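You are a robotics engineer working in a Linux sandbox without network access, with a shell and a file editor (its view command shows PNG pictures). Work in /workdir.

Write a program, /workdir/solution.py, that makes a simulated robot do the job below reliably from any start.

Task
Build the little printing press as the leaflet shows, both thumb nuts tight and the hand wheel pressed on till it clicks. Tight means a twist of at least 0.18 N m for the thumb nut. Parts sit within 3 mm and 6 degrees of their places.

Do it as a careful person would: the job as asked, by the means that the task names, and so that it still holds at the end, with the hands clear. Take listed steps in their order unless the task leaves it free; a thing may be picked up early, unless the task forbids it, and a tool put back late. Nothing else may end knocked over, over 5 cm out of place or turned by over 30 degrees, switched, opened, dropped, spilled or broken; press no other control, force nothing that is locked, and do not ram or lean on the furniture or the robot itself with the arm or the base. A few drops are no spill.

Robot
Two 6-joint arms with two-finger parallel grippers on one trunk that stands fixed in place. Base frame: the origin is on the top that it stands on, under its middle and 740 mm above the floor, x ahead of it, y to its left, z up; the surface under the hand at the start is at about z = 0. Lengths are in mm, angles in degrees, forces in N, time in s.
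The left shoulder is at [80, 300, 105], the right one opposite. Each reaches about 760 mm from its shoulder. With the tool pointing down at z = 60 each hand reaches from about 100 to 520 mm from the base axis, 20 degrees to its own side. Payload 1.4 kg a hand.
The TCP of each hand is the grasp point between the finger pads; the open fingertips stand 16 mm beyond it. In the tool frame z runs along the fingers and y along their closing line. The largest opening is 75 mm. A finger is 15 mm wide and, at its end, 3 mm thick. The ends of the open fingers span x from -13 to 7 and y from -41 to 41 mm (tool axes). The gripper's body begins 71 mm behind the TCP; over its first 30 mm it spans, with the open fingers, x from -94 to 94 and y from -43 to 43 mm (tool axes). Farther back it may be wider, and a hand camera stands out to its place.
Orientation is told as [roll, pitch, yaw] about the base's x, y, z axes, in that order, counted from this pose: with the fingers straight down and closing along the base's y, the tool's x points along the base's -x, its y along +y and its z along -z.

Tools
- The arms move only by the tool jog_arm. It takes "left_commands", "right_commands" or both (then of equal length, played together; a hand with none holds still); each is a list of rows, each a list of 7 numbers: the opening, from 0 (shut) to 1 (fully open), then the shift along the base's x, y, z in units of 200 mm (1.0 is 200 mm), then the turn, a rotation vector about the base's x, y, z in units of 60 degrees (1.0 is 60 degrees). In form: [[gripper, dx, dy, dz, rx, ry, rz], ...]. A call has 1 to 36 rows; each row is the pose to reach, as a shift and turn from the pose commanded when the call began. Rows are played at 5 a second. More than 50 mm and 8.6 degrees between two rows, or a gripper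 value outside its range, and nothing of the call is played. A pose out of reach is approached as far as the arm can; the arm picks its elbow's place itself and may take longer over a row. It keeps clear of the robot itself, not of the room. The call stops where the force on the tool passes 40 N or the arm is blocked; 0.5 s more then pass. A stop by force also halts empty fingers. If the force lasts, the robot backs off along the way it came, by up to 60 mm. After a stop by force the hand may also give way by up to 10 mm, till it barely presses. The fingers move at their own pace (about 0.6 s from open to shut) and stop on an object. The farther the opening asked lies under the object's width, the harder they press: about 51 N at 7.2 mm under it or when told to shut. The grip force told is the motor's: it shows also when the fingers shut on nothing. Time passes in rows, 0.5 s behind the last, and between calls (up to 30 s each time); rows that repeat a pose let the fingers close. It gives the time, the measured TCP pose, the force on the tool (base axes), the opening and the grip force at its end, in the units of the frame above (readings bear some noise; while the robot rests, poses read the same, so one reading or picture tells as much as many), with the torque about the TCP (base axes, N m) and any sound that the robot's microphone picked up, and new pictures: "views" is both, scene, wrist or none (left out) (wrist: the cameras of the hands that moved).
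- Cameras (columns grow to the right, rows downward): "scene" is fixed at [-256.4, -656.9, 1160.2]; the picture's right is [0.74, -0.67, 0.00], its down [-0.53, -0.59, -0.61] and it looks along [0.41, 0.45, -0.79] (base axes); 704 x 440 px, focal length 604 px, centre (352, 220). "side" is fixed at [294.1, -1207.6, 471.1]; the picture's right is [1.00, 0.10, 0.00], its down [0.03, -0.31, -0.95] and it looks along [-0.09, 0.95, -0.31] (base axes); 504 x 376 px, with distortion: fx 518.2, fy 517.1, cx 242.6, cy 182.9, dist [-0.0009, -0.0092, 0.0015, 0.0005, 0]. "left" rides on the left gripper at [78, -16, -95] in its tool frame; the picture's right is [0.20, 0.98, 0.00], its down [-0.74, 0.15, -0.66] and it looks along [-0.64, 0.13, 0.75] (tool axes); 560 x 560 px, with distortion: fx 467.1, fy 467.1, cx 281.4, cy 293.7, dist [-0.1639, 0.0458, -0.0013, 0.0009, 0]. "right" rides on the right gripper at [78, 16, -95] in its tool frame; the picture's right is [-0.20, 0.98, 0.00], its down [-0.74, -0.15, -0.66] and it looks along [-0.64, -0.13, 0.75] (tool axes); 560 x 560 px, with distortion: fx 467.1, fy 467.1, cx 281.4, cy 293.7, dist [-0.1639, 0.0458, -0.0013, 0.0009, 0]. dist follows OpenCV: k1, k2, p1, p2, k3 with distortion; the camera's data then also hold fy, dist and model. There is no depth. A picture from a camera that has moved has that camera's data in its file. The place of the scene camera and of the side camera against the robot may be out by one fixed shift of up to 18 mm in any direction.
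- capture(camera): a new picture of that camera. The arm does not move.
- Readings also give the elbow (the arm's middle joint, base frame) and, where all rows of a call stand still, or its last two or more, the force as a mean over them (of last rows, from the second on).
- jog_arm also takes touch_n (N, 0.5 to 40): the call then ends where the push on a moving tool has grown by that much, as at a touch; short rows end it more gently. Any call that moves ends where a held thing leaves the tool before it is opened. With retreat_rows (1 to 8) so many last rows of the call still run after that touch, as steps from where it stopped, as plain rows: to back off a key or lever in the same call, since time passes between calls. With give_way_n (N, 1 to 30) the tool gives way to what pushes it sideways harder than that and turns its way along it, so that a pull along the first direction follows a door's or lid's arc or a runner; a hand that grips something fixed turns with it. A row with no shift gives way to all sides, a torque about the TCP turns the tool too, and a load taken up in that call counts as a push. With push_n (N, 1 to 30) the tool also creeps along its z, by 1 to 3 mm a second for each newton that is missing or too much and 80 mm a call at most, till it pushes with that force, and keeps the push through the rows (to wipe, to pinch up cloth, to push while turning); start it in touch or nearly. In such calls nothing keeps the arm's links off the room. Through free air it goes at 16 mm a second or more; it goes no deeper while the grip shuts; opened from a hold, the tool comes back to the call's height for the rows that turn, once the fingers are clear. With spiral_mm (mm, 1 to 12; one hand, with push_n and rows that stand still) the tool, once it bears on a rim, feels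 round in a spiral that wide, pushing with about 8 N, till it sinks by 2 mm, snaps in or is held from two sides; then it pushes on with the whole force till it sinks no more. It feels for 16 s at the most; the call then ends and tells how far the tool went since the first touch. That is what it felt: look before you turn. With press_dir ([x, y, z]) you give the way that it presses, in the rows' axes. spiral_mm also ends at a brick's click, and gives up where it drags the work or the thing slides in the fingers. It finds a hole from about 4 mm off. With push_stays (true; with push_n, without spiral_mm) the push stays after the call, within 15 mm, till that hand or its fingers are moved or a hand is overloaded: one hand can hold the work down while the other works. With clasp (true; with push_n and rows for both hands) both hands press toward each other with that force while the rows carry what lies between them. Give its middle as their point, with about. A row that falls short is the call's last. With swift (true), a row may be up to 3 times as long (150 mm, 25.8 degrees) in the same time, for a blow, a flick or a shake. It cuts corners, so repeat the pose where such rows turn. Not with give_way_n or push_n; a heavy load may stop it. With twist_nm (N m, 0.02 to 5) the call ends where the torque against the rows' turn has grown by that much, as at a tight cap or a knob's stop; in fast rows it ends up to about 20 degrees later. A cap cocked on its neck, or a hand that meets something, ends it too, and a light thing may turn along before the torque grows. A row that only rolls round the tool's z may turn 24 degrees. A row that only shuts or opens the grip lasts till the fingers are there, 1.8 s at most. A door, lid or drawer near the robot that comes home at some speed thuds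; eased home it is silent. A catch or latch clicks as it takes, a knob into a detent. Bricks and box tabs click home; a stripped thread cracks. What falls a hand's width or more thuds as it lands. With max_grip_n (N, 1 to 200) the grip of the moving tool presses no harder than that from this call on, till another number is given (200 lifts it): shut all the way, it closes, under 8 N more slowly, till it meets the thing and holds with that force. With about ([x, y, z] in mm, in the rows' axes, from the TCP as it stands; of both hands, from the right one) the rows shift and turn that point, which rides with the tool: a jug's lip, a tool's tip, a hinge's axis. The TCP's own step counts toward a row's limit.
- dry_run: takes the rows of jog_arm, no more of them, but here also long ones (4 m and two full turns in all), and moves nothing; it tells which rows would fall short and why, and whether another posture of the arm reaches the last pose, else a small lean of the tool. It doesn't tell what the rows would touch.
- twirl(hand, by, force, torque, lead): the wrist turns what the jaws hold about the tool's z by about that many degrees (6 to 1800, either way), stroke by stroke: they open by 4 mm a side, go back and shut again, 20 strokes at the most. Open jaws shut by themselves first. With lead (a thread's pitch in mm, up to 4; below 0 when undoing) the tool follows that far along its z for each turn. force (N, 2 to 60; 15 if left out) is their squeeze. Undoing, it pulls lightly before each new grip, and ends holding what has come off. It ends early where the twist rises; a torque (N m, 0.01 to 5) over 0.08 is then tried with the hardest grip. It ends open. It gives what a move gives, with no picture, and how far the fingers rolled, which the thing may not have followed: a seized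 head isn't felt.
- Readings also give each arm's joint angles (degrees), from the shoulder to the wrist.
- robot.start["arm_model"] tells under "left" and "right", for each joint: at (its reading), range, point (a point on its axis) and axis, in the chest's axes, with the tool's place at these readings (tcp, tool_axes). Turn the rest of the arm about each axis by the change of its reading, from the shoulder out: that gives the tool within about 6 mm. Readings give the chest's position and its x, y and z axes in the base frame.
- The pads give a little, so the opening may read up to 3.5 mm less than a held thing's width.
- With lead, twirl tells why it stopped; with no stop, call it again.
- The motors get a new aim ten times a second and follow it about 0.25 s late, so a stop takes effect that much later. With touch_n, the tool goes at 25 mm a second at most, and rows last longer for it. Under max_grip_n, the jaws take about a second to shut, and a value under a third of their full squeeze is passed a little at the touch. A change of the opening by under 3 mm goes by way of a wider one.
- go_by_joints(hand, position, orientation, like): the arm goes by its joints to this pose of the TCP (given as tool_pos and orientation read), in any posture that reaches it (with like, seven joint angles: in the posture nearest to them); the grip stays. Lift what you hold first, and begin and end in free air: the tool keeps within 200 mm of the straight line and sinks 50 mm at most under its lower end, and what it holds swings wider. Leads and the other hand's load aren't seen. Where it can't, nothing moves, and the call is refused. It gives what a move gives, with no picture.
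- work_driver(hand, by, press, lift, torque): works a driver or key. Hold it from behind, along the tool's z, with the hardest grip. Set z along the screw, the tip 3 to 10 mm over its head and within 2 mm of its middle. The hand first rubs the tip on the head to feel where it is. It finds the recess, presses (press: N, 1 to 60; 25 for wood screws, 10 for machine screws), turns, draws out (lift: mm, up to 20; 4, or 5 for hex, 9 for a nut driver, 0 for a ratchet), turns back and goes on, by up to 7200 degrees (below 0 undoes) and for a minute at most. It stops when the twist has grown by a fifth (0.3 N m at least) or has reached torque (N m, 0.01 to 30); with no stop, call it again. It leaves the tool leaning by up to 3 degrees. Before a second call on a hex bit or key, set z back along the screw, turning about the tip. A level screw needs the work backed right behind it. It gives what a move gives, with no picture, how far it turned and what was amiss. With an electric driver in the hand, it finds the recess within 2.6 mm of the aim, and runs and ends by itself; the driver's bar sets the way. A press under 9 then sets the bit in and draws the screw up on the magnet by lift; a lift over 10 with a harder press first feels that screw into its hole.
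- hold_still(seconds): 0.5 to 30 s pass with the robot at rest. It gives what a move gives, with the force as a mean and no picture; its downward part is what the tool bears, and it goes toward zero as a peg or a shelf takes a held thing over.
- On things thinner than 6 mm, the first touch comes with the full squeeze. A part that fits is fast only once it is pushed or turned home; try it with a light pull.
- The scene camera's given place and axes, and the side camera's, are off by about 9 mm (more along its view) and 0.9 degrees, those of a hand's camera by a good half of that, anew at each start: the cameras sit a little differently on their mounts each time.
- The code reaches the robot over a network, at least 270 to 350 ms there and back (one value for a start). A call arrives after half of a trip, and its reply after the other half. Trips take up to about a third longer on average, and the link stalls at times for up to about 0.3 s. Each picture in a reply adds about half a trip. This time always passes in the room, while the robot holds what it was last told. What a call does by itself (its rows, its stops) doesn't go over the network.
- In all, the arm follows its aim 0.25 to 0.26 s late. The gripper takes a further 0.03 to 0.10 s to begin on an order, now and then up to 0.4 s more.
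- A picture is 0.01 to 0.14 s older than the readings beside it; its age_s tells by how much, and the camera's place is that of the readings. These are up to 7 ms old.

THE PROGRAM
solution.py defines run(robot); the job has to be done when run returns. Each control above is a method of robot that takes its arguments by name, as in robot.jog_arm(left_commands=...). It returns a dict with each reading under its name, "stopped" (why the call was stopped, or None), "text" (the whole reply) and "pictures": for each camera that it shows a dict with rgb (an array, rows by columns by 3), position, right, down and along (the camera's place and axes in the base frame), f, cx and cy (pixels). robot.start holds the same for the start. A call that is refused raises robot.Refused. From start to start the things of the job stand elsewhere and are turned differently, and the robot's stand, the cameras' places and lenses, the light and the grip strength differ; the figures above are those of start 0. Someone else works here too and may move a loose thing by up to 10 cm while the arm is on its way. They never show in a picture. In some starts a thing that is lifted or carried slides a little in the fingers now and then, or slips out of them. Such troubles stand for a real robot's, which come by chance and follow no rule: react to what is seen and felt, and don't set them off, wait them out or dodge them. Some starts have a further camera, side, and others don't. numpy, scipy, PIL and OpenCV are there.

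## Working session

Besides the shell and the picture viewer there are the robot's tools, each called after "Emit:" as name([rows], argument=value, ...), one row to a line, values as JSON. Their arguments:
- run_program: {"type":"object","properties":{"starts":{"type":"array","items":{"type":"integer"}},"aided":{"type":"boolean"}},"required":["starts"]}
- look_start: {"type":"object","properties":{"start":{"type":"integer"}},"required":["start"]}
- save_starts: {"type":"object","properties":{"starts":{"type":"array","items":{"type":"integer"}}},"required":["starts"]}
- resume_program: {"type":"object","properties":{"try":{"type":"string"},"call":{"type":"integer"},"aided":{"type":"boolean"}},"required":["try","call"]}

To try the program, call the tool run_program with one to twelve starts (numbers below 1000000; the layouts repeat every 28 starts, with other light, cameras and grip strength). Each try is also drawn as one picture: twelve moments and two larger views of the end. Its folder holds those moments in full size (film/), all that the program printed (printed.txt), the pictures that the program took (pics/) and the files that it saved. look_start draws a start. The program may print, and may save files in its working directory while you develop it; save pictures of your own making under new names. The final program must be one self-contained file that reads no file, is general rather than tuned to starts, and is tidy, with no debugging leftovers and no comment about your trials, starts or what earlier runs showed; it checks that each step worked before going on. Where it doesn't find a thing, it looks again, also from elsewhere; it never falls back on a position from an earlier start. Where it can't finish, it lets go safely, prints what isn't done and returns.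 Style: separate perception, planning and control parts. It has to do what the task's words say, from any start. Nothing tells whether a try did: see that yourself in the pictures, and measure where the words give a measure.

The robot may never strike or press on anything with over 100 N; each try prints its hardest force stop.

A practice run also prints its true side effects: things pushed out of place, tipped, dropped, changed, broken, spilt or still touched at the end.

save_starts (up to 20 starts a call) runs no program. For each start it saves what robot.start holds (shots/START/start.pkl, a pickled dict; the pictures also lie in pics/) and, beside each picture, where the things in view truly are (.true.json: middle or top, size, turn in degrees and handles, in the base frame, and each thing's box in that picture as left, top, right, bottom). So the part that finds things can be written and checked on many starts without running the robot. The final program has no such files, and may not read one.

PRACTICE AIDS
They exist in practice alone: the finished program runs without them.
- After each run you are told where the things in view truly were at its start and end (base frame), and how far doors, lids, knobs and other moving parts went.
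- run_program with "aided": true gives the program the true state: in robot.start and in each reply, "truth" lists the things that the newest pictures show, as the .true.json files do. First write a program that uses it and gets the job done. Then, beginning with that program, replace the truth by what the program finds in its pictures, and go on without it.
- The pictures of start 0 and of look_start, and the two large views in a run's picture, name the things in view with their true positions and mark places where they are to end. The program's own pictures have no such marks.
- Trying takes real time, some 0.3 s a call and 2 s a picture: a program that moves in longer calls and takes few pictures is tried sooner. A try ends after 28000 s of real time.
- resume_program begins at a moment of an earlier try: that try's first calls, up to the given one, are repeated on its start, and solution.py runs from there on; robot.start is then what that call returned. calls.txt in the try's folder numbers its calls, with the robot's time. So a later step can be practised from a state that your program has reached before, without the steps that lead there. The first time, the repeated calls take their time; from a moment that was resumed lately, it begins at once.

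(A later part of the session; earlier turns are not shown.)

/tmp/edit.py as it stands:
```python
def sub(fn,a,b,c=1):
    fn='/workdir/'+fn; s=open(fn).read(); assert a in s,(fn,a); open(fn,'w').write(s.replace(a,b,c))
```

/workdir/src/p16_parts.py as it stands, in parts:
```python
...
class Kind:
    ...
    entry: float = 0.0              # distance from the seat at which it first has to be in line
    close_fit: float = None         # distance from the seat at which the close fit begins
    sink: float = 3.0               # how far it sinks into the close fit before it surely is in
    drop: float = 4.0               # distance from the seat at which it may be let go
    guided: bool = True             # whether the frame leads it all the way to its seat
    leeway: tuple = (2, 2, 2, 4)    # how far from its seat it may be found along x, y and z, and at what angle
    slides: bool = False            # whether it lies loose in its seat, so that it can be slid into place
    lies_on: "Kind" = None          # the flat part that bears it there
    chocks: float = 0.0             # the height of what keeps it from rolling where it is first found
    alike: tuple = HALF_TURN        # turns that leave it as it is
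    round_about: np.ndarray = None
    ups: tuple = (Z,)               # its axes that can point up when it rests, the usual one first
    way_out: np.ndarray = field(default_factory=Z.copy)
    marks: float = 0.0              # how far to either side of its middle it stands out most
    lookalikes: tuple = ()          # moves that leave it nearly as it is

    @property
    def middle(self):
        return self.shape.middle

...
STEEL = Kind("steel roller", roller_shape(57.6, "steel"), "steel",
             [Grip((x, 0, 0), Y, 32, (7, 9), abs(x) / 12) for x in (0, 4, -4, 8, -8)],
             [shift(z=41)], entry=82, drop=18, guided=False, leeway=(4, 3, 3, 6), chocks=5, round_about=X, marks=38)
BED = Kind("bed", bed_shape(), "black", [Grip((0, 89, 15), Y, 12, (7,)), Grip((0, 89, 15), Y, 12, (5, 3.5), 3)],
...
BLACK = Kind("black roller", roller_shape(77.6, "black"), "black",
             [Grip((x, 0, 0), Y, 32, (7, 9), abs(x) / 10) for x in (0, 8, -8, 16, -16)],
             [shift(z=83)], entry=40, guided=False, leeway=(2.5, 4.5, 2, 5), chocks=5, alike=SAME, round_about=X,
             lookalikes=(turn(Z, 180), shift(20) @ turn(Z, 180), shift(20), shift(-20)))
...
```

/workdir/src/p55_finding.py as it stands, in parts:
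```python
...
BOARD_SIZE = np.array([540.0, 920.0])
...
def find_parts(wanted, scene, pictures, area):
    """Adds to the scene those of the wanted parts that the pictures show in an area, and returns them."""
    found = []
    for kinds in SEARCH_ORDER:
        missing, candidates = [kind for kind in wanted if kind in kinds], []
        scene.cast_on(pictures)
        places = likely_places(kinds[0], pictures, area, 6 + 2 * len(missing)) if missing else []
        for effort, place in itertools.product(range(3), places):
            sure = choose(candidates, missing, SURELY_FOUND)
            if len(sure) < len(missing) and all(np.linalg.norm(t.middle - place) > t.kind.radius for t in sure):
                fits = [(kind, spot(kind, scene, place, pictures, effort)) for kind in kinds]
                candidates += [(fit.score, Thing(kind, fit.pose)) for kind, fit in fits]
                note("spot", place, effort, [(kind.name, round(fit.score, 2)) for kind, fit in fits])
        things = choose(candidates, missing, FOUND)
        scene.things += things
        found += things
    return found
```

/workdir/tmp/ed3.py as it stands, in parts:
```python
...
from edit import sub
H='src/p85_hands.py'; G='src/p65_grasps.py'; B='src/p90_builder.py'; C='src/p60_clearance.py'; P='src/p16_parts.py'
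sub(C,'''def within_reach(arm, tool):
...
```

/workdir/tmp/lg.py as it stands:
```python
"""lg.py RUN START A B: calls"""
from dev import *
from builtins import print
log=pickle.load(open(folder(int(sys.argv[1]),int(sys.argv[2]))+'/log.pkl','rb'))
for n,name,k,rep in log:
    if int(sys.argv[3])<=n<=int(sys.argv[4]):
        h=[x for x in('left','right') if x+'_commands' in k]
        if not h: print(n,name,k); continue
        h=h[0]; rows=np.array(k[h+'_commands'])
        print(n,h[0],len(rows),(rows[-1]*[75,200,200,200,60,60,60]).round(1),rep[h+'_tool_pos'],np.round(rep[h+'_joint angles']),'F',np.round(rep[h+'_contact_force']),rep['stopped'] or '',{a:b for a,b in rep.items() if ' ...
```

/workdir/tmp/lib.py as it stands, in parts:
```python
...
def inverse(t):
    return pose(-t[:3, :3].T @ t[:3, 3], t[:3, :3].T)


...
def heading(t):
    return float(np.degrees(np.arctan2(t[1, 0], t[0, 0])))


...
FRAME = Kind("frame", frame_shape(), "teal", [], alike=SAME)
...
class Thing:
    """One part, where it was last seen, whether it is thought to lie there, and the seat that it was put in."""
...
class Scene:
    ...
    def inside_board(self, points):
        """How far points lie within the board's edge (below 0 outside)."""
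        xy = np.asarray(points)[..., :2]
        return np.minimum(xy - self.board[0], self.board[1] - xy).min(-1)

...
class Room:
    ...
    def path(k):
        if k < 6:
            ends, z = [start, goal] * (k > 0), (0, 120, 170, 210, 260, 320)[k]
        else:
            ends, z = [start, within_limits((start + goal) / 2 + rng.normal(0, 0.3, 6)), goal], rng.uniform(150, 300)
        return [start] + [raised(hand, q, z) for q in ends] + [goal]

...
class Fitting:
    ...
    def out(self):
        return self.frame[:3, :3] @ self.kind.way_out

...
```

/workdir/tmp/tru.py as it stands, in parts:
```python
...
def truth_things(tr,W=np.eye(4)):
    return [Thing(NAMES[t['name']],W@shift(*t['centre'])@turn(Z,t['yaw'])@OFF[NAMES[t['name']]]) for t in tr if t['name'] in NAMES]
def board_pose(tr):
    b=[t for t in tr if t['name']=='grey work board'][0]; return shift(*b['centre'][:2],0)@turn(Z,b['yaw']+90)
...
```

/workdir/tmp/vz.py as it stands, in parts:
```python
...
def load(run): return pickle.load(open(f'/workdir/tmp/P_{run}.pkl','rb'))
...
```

View /workdir/tmp/a.png

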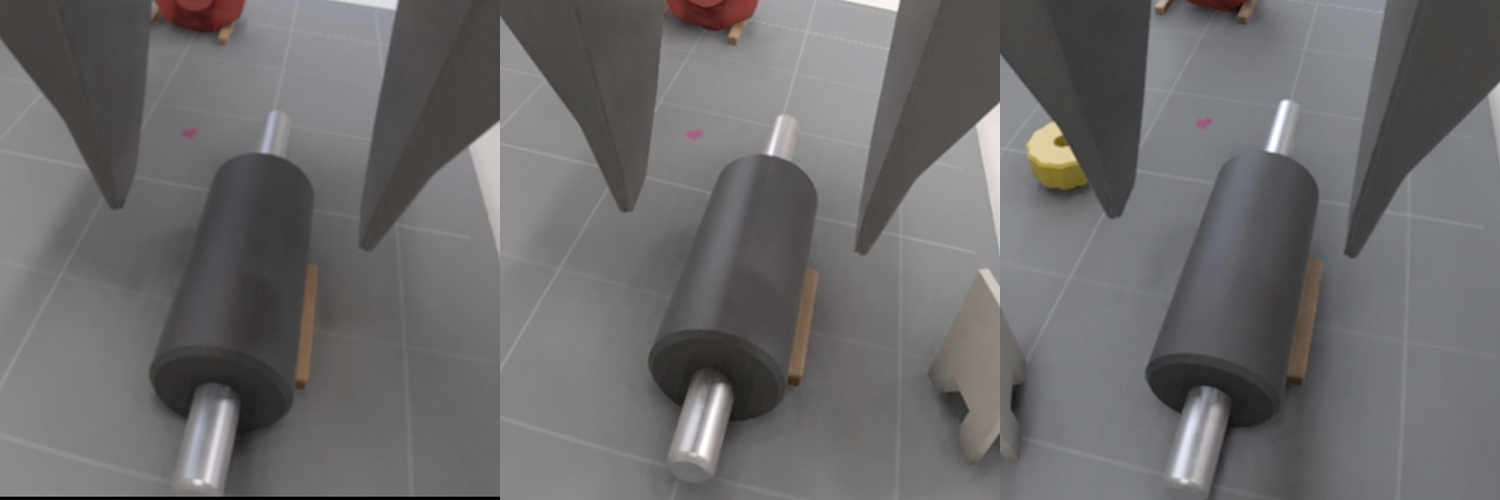

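```bash
cd /workdir/tmp; export OMP_NUM_THREADS=1; sed -n '/BEGIN black0/,/DONE black0/p' ../runs/032_start189/dev.txt | cut -c1-130 | awk 'NR<12 || /examine|plan|DONE|sits/ || NR%12==0' | head -50; echo; grep -E '^\[3(3[6-9]|4[0-9]|5[0-2]) ' ../runs/032_start183/dev.txt | cut -c1-200; python3 lg.py 32 183 341 348 | cut -c1-220
```

```text
[288 264/1167s] BEGIN black0
[293 272/1189s]  p79 examine black roller 2 0.34 439 [  20.8  -43.7  -30.2   13.2    8.7 -174.5]
[295 282/1216s]  p80 examine black roller 3 0.28 614 [ 20.1  12.5 -24.   -6.8   0.4   3.8]
[297 291/1234s]  p81 examine black roller 4 0.23 873 [ 12.8  -0.3 -33.5  -4.3   8.4   6.2]
[313 297/1271s]  p87 spot [  20. -380.   16.] 0 [('black roller', np.float64(0.19))]
[313 298/1275s]  p87 spot [  64. -392.   16.] 0 [('black roller', np.float64(0.29))]
[313 300/1278s]  p87 spot [  32. -336.   16.] 0 [('black roller', np.float64(0.0))]
[313 301/1284s]  p87 spot [  32. -424.   16.] 0 [('black roller', np.float64(0.22))]
[313 303/1289s]  p87 spot [  76. -348.   16.] 0 [('black roller', np.float64(0.11))]
[313 304/1293s]  p87 spot [  76. -436.   16.] 0 [('black roller', np.float64(0.3))]
[313 306/1296s]  p87 spot [ 108. -380.   16.] 0 [('black roller', np.float64(0.22))]
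[313 308/1298s]  p87 spot [  20. -380.   16.] 1 [('black roller', np.float64(0.22))]
[313 357/1391s]  p87 spot [  76. -436.   16.] 2 [('black roller', np.float64(0.24))]
[336 388/1495s]  p96 spot [  64. -424.   16.] 1 [('black roller', np.float64(0.16))]
[336 444/1565s]  p96 spot [  64. -336.   16.] 2 [('black roller', np.float64(0.21))]
[347 471/1621s]  p100 spot [  64. -420.   16.] 1 [('black roller', np.float64(0.27))]
[347 523/1680s]  p100 spot [  20. -248.   16.] 2 [('black roller', np.float64(0.0))]
[442 568/1897s]  p147 examine black roller 2 0.69 436 [ 0.2  0.2 -0.   0.5 -0.6  0.2]
[442 571/1900s]  p147 plan ['l tcp[246. -39.  30.] lean9 w32 q[-60.  26.  92.  52.   2.  27.] g[-10.   0.   9.]', 'l tcp[208. 154.
[453 573/1918s]  p149 in hand 0.64 178 [-0.4  0.3 -0.9  0.  -0.1 -0.2] 31.1
[453 573/1918s]  p149 plan ['l tcp[207. 154.  96.] lean7 w32 q[-39. -13. 121.  63.   3.   3.] g[-11.  -0.   8.]']
[474 577/1953s]  p154 examine black roller 2 0.78 353 [ 0.2 -1.   0.2 -0.  -0.  -0.3]
[474 577/1953s]  p154 sits [ 0.9 -0.7  0.2] 0.31
[474 577/1953s] DONE black0 [-0.1 -0.7  0. ] rss 404

[338 152/1101s]  p93 pregrasp 0.55 231 [-0.3 -0.1  0.5  0.1 -0.   0. ]
[346 152/1107s]  p93 closed 31.1 32 [-3.1  0.5 -0.2 -0.2  0.9  0.1]
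[349 153/1112s]  p94 in hand 0.59 183 [-0.2  0.4 -0.9  0.  -0.4  0.5] 31.1
[349 153/1112s]  p94 plan ['l tcp[427. 190.  96.] lean16 w32 q[-14.   6. 105.  54.  -5. -91.] g[-3. -0.  8.]']
[352 154/1125s]  p95 in hand 0.68 182 [ 0.   0.1  0.   0.  -0.1 -0.1] 31.1
[352 154/1125s]  p95 frame 0.69 225 [ 0.  -0.5  0.   0.  -0.1  0.1]
341 l 2 [50.   0.8 -0.   1.1 -0.2 -0.2  0.1] [269.4, 3.9, 47.7] [ 57.  23.   0.  94.  56.  88. -32.] F [-1.  1. -2.]  
342 l 6 [ 50.    1.3  -2.3 -17.8  -0.   -0.   -0. ] [271.2, 1.4, 32.3] [ 57.  24.   0.  96.  52.  88. -32.] F [ 3. -2.  1.]  
343 l 1 [50.  -0.2  0.3 -1.1  0.1 -0.1 -0. ] [271.3, 1.1, 31.7] [ 57.  24.   0.  96.  52.  88. -32.] F [ 3. -5.  1.]  
344 l 1 [50.  -0.3  0.5 -0.7  0.1 -0.1  0. ] [270.4, 1.7, 30.0] [ 57.  24.   0.  96.  52.  88. -32.] F [-0. -0.  1.]  
345 l 3 [0. 0. 0. 0. 0. 0. 0.] [267.1, 2.8, 29.5] [ 57.  24.   0.  97.  52.  87. -32.] F [-3.  3.  0.] stopped in row 1 (left hand): the force on the tool passed its limit at 40 N (the readings are from after the stop); 
346 l 3 [0. 0. 0. 0. 0. 0. 0.] [268.1, 2.7, 30.4] [ 57.  24.   0.  97.  52.  87. -32.] F [-2.  2.  0.]  
347 l 9 [ 0.   1.   0.2 46.   0.1 -0.3 -0. ] [268.5, 4.7, 70.2] [ 57.  22.   0.  89.  62.  87. -32.] F [ 3. -7. -2.]  
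348 l 3 [ 0.  -0.4 -1.4  4.5 -0.7 -0.3 -0.1] [267.6, 4.0, 74.4] [ 57.  22.   0.  89.  62.  87. -32.] F [ 1.  0. -3.]  
```

```bash
cd /workdir/tmp; export OMP_NUM_THREADS=1; grep -E "STOCK" ../runs/032_start189/dev.txt | cut -c1-500; sed '/STOCK/q' ../runs/032_start189/dev.txt | grep "black" | cut -c1-110 | head -30; sed -n 16,175p ../src/p55_finding.py
```

```text
[68 196/698s] STOCK frame[ 0.1  0.7 -0.4  0.2] bridg[0.  0.3 0.1 0.3] felt [0.9 0.8 0.9 1.3] hand [ 0.7  0.3 -0.8  0.7] thumb[-0.1  1.   0.2  3.1] thumb[0.5 0.9 0.2 3.7] brass[ 1.3  0.3 -0.4  1.4] brass[ 0.9  0.3 -0.8  1.1] bed[1.3 2.1 0.1 2.9] black[-208.5 -391.5   27.1   10.5] steel[ 0.7  0.3 -0.4  0.5] white[ 0.4 -0.1  0.4  0.3] white[ 0.7 -0.1 -0.   0.8]
[63 72/463s]  p0 spot [ 20. 228.  16.] 0 [('black roller', np.float64(0.0))]
[63 73/464s]  p0 spot [  72. -440.   16.] 0 [('black roller', np.float64(0.45))]
[63 74/466s]  p0 spot [  20. -232.   16.] 0 [('black roller', np.float64(0.0))]
[63 76/470s]  p0 spot [248. -56.  16.] 0 [('black roller', np.float64(0.54))]
[63 78/472s]  p0 spot [ 64. 216.  16.] 0 [('black roller', np.float64(0.0))]
[63 78/473s]  p0 spot [  24. -440.   16.] 0 [('black roller', np.float64(0.52))]
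[63 79/475s]  p0 spot [ 68. 368.  16.] 0 [('black roller', np.float64(0.0))]
[63 80/480s]  p0 spot [ 52. 260.  16.] 0 [('black roller', np.float64(0.0))]
[63 82/483s]  p0 spot [ 20. 228.  16.] 1 [('black roller', np.float64(0.0))]
[63 82/484s]  p0 spot [  72. -440.   16.] 1 [('black roller', np.float64(0.45))]
[63 84/487s]  p0 spot [  20. -232.   16.] 1 [('black roller', np.float64(0.0))]
[63 86/494s]  p0 spot [248. -56.  16.] 1 [('black roller', np.float64(0.55))]
[63 88/500s]  p0 spot [ 64. 216.  16.] 1 [('black roller', np.float64(0.0))]
[63 89/502s]  p0 spot [  24. -440.   16.] 1 [('black roller', np.float64(0.54))]
[63 89/504s]  p0 spot [ 68. 368.  16.] 1 [('black roller', np.float64(0.36))]
[63 91/508s]  p0 spot [ 52. 260.  16.] 1 [('black roller', np.float64(0.0))]
[63 96/520s]  p0 spot [ 20. 228.  16.] 2 [('black roller', np.float64(0.21))]
[63 98/524s]  p0 spot [  72. -440.   16.] 2 [('black roller', np.float64(0.44))]
[63 106/537s]  p0 spot [  20. -232.   16.] 2 [('black roller', np.float64(0.06))]
[63 113/547s]  p0 spot [248. -56.  16.] 2 [('black roller', np.float64(0.55))]
[63 118/558s]  p0 spot [ 64. 216.  16.] 2 [('black roller', np.float64(0.0))]
[63 120/561s]  p0 spot [  24. -440.   16.] 2 [('black roller', np.float64(0.56))]
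[63 123/567s]  p0 spot [ 68. 368.  16.] 2 [('black roller', np.float64(0.45))]
[63 129/578s]  p0 spot [ 52. 260.  16.] 2 [('black roller', np.float64(0.0))]
[68 196/698s] STOCK frame[ 0.1  0.7 -0.4  0.2] bridg[0.  0.3 0.1 0.3] felt [0.9 0.8 0.9 1.3] hand [ 0.7  0.3 -


def agreed(pictures, image_of, points, share):
    """What the pictures show at some points: the value that this share of the free views stays under, or NaN."""
    layers = np.full((len(pictures),) + points.shape[:-1], np.nan, np.float32)
    for layer, picture in zip(layers, pictures):
        pixels, offsets = picture.project(points), picture.pose[:3, 3] - points
        free = picture.sees(pixels) & (unit(offsets)[..., 2] > 0.4) & (np.linalg.norm(offsets, axis=-1) < 750)
        free[free] = ~picture.hides(points[free], 3.0)
        if free.any():
            layer[free] = sample(image_of(picture), pixels[free])
    rank = share * np.maximum(np.isfinite(layers).sum(0) - 1, 0)
    return np.take_along_axis(np.sort(layers, axis=0), rank.astype(int)[None], 0)[0]


def find_board_and_leaflet(pictures):
    """The board's lowest and highest corner and the leaflet's foot, from the steps in the ground's brightness."""
    step = 2.5
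    points = ground_points((0, -620), (860, 900), step)
    light = agreed(pictures, lambda p: p.log.mean(2), points, 0.5)
    rises = [np.nan_to_num(np.clip(ndimage.gaussian_filter1d(light, 0.8, axis, order=1), -0.08, 0.08)) for axis in (0, 1)]
    edges = np.zeros(light.shape)
    for axis, (length, half) in enumerate(zip(BOARD_SIZE[::-1], BOARD_SIZE / 2)):
        along = ndimage.uniform_filter1d(rises[axis], int(length / step), 1 - axis, mode="constant")
        edges += sum(s * ndimage.shift(along, -s * half / step * np.eye(2)[axis], order=1) for s in BOTH)
    i, j = np.unravel_index(np.argmax(edges), edges.shape)
    centre = points[i, j, :2]
    foot = ndimage.uniform_filter1d(rises[0], int(LEAFLET_WIDTH / step), 1)
    foot[(np.abs(points[..., :2] - centre) > BOARD_SIZE / 2 - 40).any(-1)] = 0
    near = np.argmax(foot.max(1))
    return np.array([centre - BOARD_SIZE / 2, centre + BOARD_SIZE / 2]), points[near, np.argmax(foot[near])]


def find_side_wall(pictures, base, board):
    """How far to the left of an arm's base frame the table is free: up to the dark seam at the wall's foot."""
    step, edge = 4.0, apply(inverse(base), [[x, board[1, 1], 0] for x in board[:, 0]])[:, 1].max()
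    points = apply(base, ground_points((150, edge + 20), (600, edge + 300), step)) * (1, 1, 0)
    rises = np.ma.masked_invalid(np.diff(agreed(pictures, lambda p: p.log.mean(2), points, 0.5)))
    seam = ndimage.gaussian_filter1d(np.ma.median(rises, 0).filled(0), 1.5, order=1)
    return edge + 20 + step * np.argmax(seam) * (seam.max() > 0.02)


def find_strips(pictures, board):
    """Points of the bare wooden strips on the board; specks of paint are too short to count."""
    step = 2.5
    points = ground_points(board[0] + 10, board[1] - 10, step)
    warm = agreed(pictures, lambda p: (p.log - p.grey) @ (1, 0, -1), points, 0.5) > 0.3
    _, labels, stats, _ = cv2.connectedComponentsWithStats(np.uint8(warm))
    return points[warm & (stats[labels, 2:4].max(-1) * step > 18), :2]


def board_grey(pictures, board):
    points = ground_points(*board, 20).reshape(-1, 3)
    return np.median(np.vstack([sample(p.log, p.project(points[shown(p, points) > 0.3])) for p in pictures]), 0)


def paint_shares(picture, paint, pixels=...):
    """How much each pixel looks like a paint, from 0 to 1."""
    red, green, blue = np.moveaxis(np.log(picture.smooth[pixels] + 10) - picture.grey.astype(np.float32), -1, 0)
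    red, blue, light = red - green, blue - green, (red + green + blue) / 3
    hues = dict(teal=ramp(-red, 0.1, 0.22), red=ramp(red, 0.4, 0.55), yellow=ramp(-blue, 0.42, 0.6))
    if paint in hues:
        return hues[paint]
    dark = ramp(-light, 0.22, 0.42)
    return (1 - np.max(list(hues.values()), 0)) * (dark if paint == "black" else 1 - dark)


def paint_match(kind, t, pictures):
    """The share of a placed part's main paint that the pictures bear out."""
    shares = [paint_shares(p, kind.colour, (p.silhouette(kind.shape, t, kind.colour) > 0) & ~p.blocked) for p in pictures]
    return float(sum(s.sum() for s in shares) / (sum(len(s) for s in shares) + 1))


def gradients(picture):
    """The three entries of each pixel's structure tensor; a change of colour counts more than one of brightness."""
    layers = cv2.split(cv2.transform(picture.smooth, np.array([[1 / 3] * 3, [1.2, -1.2, 0], [0.7, 0.7, -1.4]])))
    level = 8 * (cv2.blur(layers[0], (9, 9)) + 20)
    u, v = (np.array([cv2.Sobel(layer, -1, *order) / level for layer in layers]) for order in ((1, 0), (0, 1)))
    return (u * u).sum(0), (u * v).sum(0), (v * v).sum(0)


def clutter(picture):
    """How much each pixel's surroundings hold unexplained edges of more than one direction, from 0 to 1."""
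    uu, uv, vv = gradients(picture)
    v, u = np.mgrid[2:picture.height:5, 2:picture.width:5]
    known = picture.hides(picture.on_level(np.c_[u.ravel(), v.ravel()], BOARD_TOP), 3.0).reshape(u.shape)
    free = cv2.resize(np.float32(~known), uu.shape[::-1]) * ~picture.blocked
    limit = free * ramp(np.sqrt(uu + vv), 0.016, 0.045) / (uu + vv + 1e-9)
    uu, uv, vv = (cv2.GaussianBlur(g * limit, (0, 0), 10) for g in (uu, uv, vv))
    return ramp((uu + vv) / 2 - np.hypot((uu - vv) / 2, uv), 0, 0.12)


@lru_cache(maxsize=16)
def oriented_edges(picture, reach):
    """For each pixel and direction: how clear an edge of that direction lies within so many pixels."""
    uu, uv, vv = gradients(picture)
    strength = np.maximum(np.sqrt(uu + vv) - 0.008, 0)
    worth = strength / (strength + 0.015) / (np.hypot(uu - vv, 2 * uv) + 1e-9)
    disc = cv2.getStructuringElement(cv2.MORPH_ELLIPSE, (2 * reach - 1,) * 2)
    layers = []
    for twice in np.arange(ORIENTATIONS) * 2 * np.pi / ORIENTATIONS:
        agreeing = np.maximum((uu - vv) * float(np.cos(twice)) + 2 * uv * float(np.sin(twice)), 0) * worth
        layers.append(cv2.GaussianBlur(cv2.dilate(agreeing, disc), (0, 0), 0.6 * reach))
    layers = np.dstack(layers)
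    return (120 * (layers - 0.6 * layers.mean(2, keepdims=True))).astype(np.int8)


def best_views(pictures, points, count):
    """The pictures that show some points best, from different sides."""
    worth = np.array([shown(p, points).mean() for p in pictures])
    sides, chosen = unit([p.pose[:3, 3] - points.mean(0) for p in pictures]), []
    while len(chosen) < count and worth.max() > 0.03:
        k = int(np.argmax(worth))
        chosen.append(pictures[k])
        worth *= 1 - 0.6 * np.exp((sides @ sides[k] - 1) / 0.06)
        worth[k] = 0
    return chosen


def resting_poses(kind, scene, centre, effort):
    """The poses at a point in which a part can lie: with effort 0 the usual way up, with 2 leaning on anything."""
    tilts = [np.eye(4)]
    if effort == 2:
        tilts = [turn(apply(turn(Z, a), X), 22 if kind.small else 7) for a in range(0, 360, 72)]
    elif kind.small and abs(scene.inside_board(centre)) < kind.radius:
        inward = [scene.inside_board(centre + axis) - scene.inside_board(centre - axis) for axis in (X, Y, Z)]
        tilts += [turn(np.cross(inward, Z) + 1e-6, a) for a in (20, 40)]
    poses, seen = [], np.zeros((1, 4, 4))
    for up, yaw in itertools.product(kind.ups if effort else kind.ups[:1], range(0, 360, 15 if kind.small else 6)):
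        level = turn(Z, yaw) @ kind.standing(up)
        if np.abs(seen - level).max((1, 2)).min() > 0.05:
            seen = np.vstack([seen, level @ kind.symmetries])
            poses += [tilt @ level for tilt in tilts]
    return [pose(centre - [*apply(t, kind.middle)[:2], apply(t, kind.shape.corners)[:, 2].min()]) @ t for t in poses]


def outline_scores(shape, t, shifts, picture, tolerance):
    """How well a picture bears out a shape's contour after each of some shifts, and the weight of that."""
    line = outline(shape, t, picture, creases=False)
    if len(line.points) < 8:
        return 0.0, 0.0
    picks = slice(0, None, len(line.points) // 60 + 1)
    reach = max(1, round(tolerance * picture.focal[0] / np.linalg.norm(picture.pose[:3, 3] - line.points.mean(0))))
    directions = np.round(np.arctan2(*line.normal[picks].T[::-1]) / np.pi * ORIENTATIONS).astype(int) % ORIENTATIONS
    pixels = picture.project(line.points[picks] + shifts[:, None])
    u, v = np.moveaxis(np.clip(pixels.round().astype(int), 0, [picture.width - 1, picture.height - 1]), -1, 0)
    return oriented_edges(picture, reach)[v, u, directions].mean(1) / 120, np.sqrt(len(line.points))


def refit(kind, t, pictures):
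    """The fit of a part from a rough pose."""
    return fit_shape(kind.shape, t, pictures, belief((7, 7, 5, 8, 8, 10)), (6, 4, 3, 2) if kind.small else (16, 10, 6, 3, 2))


def likely_poses(shape, poses, shifts, pictures, tolerance, count):
    """Those of some poses, each with the best of some shifts, whose contours the pictures bear out best."""
    guesses = []
    for t in poses:
        scores = [outline_scores(shape, t, shifts, p, tolerance) for p in pictures]
        total = sum(score * weight for score, weight in scores) / (sum(weight for _, weight in scores) + 2)
```

```bash
cd /workdir; export OMP_NUM_THREADS=1; cat > tmp/ed12.py <<'E'
import sys; sys.path.insert(0,'/workdir/tmp')
from edit import sub
sub('src/p16_parts.py','Y, 32, (7, 9), abs(x) / 12)','Y, 32, (7, 5.5, 9), abs(x) / 12)')
sub('src/p16_parts.py','Y, 32, (7, 9), abs(x) / 10)','Y, 32, (7, 5.5, 9), abs(x) / 10)')
sub('src/p16_parts.py','chocks=5, round_about','chocks=7, round_about')
sub('src/p16_parts.py','chocks=5, alike','chocks=7, alike')
sub('src/p16_parts.py',"# the height of what keeps it from rolling where it is first found","# room for what keeps it from rolling where it is first found")
sub('src/p55_finding.py','''                candidates += [(fit.score, Thing(kind, fit.pose)) for kind, fit in fits]
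''','''                off_board = scene.inside_board(place) < -20
                candidates += [(fit.score - 0.1 * (off_board and not kind.small), Thing(kind, fit.pose)) for kind, fit in fits]
''')
E
python3 tmp/ed12.py; python3 build.py; cd tmp; python3 - <<'E'
import pickle,numpy as np
from tru import *
T=pickle.load(open('T.pkl','rb')); out={}
for k in range(28):
    B=inverse(board_pose(T[k]))
    for t in truth_things(T[k],B):
        if not t.kind.small: out.setdefault(t.kind.name,[]).append((BOARD_SIZE/2-np.abs(t.middle[:2])).min())
print({k:round(min(v)) for k,v in out.items()})
E
(timeout 560 python3 mock1.py 3 > /tmp/m3.txt 2>&1 &) ; cat t1.py | head -30; timeout 500 python3 t1.py 2>&1 | tail -12 | cut -c1-200; cat /tmp/m3.txt
```

```text
{'frame': 6, 'steel roller': 79, 'black roller': 77, 'bed': 2, 'felt pad': 204, 'bridge': 124}
from tru import *
from multiprocessing import Pool
V='-v' in sys.argv
def one(n):
    arms,sc=fake(n); out='%2d rL%d '%(n,np.linalg.norm((sc.frame.pose[:3,3]-arm_base('left'))[:2])); t0=time.time(); det=[]
    for kind in (BRASS,STEEL,BED,PAD,BLACK,WHITE,BRIDGE,NUT,WHEEL):
        things=[t for t in sc.things if t.kind is kind]
        while len(things)<len(kind.seats): things.append(Thing(kind,shift(200,-130,6))); sc.things.append(things[-1])
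        for th in things:
            filled=[(t.kind,t.seat) for t in sc.built()]
            tbs=[SeatTable(kind,s,filled) for s in kind.seats if not any(k is kind and s is z for k,z in filled)]
            tr=Transfer(arms,sc,th,tbs); pl=tr.plan(); seat=tbs[0].seat
            if pl is None: out+=' %s:NONE'%kind.name[:3].upper()
            else:
                tb=pl[-1].table; seat=tb.seat
                h,c=tb.release(inverse(sc.frame.pose)@pl[-1].tool,pl[-1].grasp.width)
                out+=' %s:%s%d/%d/%.0f%s'%(kind.name[:3],''.join(x.arm.hand[0].upper() if x.grasp.skew else x.arm.hand[0] for x in pl[::2]),angle_between(pl[-1].tool[:3,2],-Z),h,c,'*'*(pl[-1].grasp.cost>2.4)) if len(pl)>2 or pl[-1].grasp.cost>2.4 or V or kind in (STEEL,BLACK,WHITE) else ''
                if kind is NUT:
                    st=plan_strokes([Room(a,sc,[th],a.other.parking) for a in arms],sc.frame.pose@seat); out+=' (%s)'%(st and '%s%d/%d'%(st.arm.hand[0],st.angle,angle_between(st.tool[:3,2],-Z)))
            th.pose=sc.frame.pose@seat; th.seat=seat
        if kind in (PAD,WHITE,WHEEL):
            hs=[Transfer(arms,sc,t,[]).taking() for t in sc.built() if t.kind.slides]
            out+=' <%s>'%','.join('%s%d'%(h.arm.hand[0],angle_between(h.tool[:3,2],-Z)) if h else 'NO' for h in hs)
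    return out+' %ds'%(time.time()-t0)
if __name__=='__main__':
    with Pool(2) as p:
        for o in p.imap(one,[int(a) for a in sys.argv[1:] if a[0]!='-'] or range(28)): print(o,flush=True)
16 rL150  ste:l22/18/2 fel:l14/3/3* <l7,l0> bla:r16/0/3 whi:l15/1/3 whi:r37/1/4 <l7,l0> bri:rl14/0/8 (l150/0) (l60/22) han:rl7/0/7 <l7,l0> 19s
17 rL282  ste:l22/18/2 bed:l22/0/8* <l7,l0> bla:l7/0/2 whi:l15/1/6 whi:ll15/1/6 <l7,l0> (l150/7) (l150/7) <l7,l0> 44s
18 rL370  ste:l22/18/2 <l7,l7> bla:r22/0/8 whi:r37/1/4 whi:l29/1/4 <l7,l7> (l40/15) (r70/22) <l7,r14> 31s
19 rL387  ste:l22/18/2 <l7,l7> bla:l15/0/8 whi:l15/1/6 whi:l22/1/5 <l7,l7> (l90/7) (l30/15) han:rl22/1/3* <l7,r14> 16s
20 rL267  ste:l22/18/2 <r7,l0> bla:l7/0/2 whi:r22/1/5 whi:l15/1/6 <r7,l0> (l150/7) (l150/0) <r7,l0> 11s
21 rL232  ste:l21/11/3 fel:l14/3/3* <l7,l0> bla:l7/0/2 whi:l7/10/4 whi:r45/1/3 <l7,l0> (l150/0) (l120/7) <l7,l0> 16s
22 rL356  ste:l22/18/2 <l7,l0> bla:l15/0/8 whi:rl15/1/6 whi:l15/1/6 <l7,l0> (l60/7) (l140/7) <l7,l0> 13s
23 rL421  bra:ll22/15/4 ste:l22/18/2 <l7,r14> bla:l22/0/8 whi:l22/1/5 whi:l29/1/4 <l7,r14> (l80/15) (l40/22) han:rl16/0/5 <l7,r14> 13s
24 rL395  ste:l22/18/2 <l7,l7> bla:rl14/0/7 whi:l15/1/6 whi:l22/1/5 <l7,l7> (l40/15) (l30/15) han:rl7/0/8 <l7,l7> 19s
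25 rL414  ste:l22/18/2 bed:l29/0/8* <r7,l0> bla:r22/0/8 whi:l14/1/6 whi:r29/1/4 <r7,l0> (l80/15) (r30/22) <r7,l0> 12s
26 rL192  ste:l26/9/3 fel:l14/3/3* <l7,l0> bla:l7/0/2 whi:l0/10/5 whi:rl0/19/4 <l7,l0> bri:rl14/0/8 (l150/0) (l110/15) <l7,l0> 16s
27 rL326  ste:l22/18/2 <l7,l0> bla:rl14/0/7 whi:r37/4/4 whi:l37/1/4 <l7,l0> (l140/7) (l60/7) han:rl0/0/8 <l7,l0> 13s
```

```bash
cd /workdir/tmp; export OMP_NUM_THREADS=1; python3 - <<'E'
import pickle,numpy as np
from tru import *
T=pickle.load(open('T.pkl','rb')); out={}
for k in range(28):
    B=inverse(board_pose(T[k]))
    for t in truth_things(T[k],B):
        m=(BOARD_SIZE/2-np.abs(t.middle[:2])).min()
        if t.kind is FRAME and m<70: print(k,round(m),t.middle.round(),round(heading(t.pose)))
E
sleep 60; cat /tmp/m3.txt; cat /tmp/mock_start3/dev.txt | tail -3 | cut -c1-200
```

```text
1 22 [-248.   21.   73.] 178
6 43 [-227.  -11.   73.] 110
12 25 [-245.   42.   73.] -160
13 6 [-264.    7.   73.] 75
16 9 [-261.   -5.   73.] 179
20 46 [-224.  -18.   73.] 10
21 50 [-220.   -5.   73.] -45
26 10 [-260.  -15.   73.] -34
[654 171/257s] PRINT The press is built.
[654 171/257s]  p202 review bed [ 0.  0. -0.] 0.0 felt pad [ 0.  0. -0.] 0.0
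[654 171/257s] PRINT The press is built.
[656 171/257s] END brass:loose white:loose brass:loose white:loose steel:loose black:loose bed:loose felt :loose bridg:loose thumb:loose thumb:loose hand :loose
```

```bash
cd /workdir; cat solution.py
```

```text
import sys; sys.path.insert(0,'/workdir/tmp')
from full import *
lib.ATTEMPTS=4
def run(robot):
    full(robot)
```

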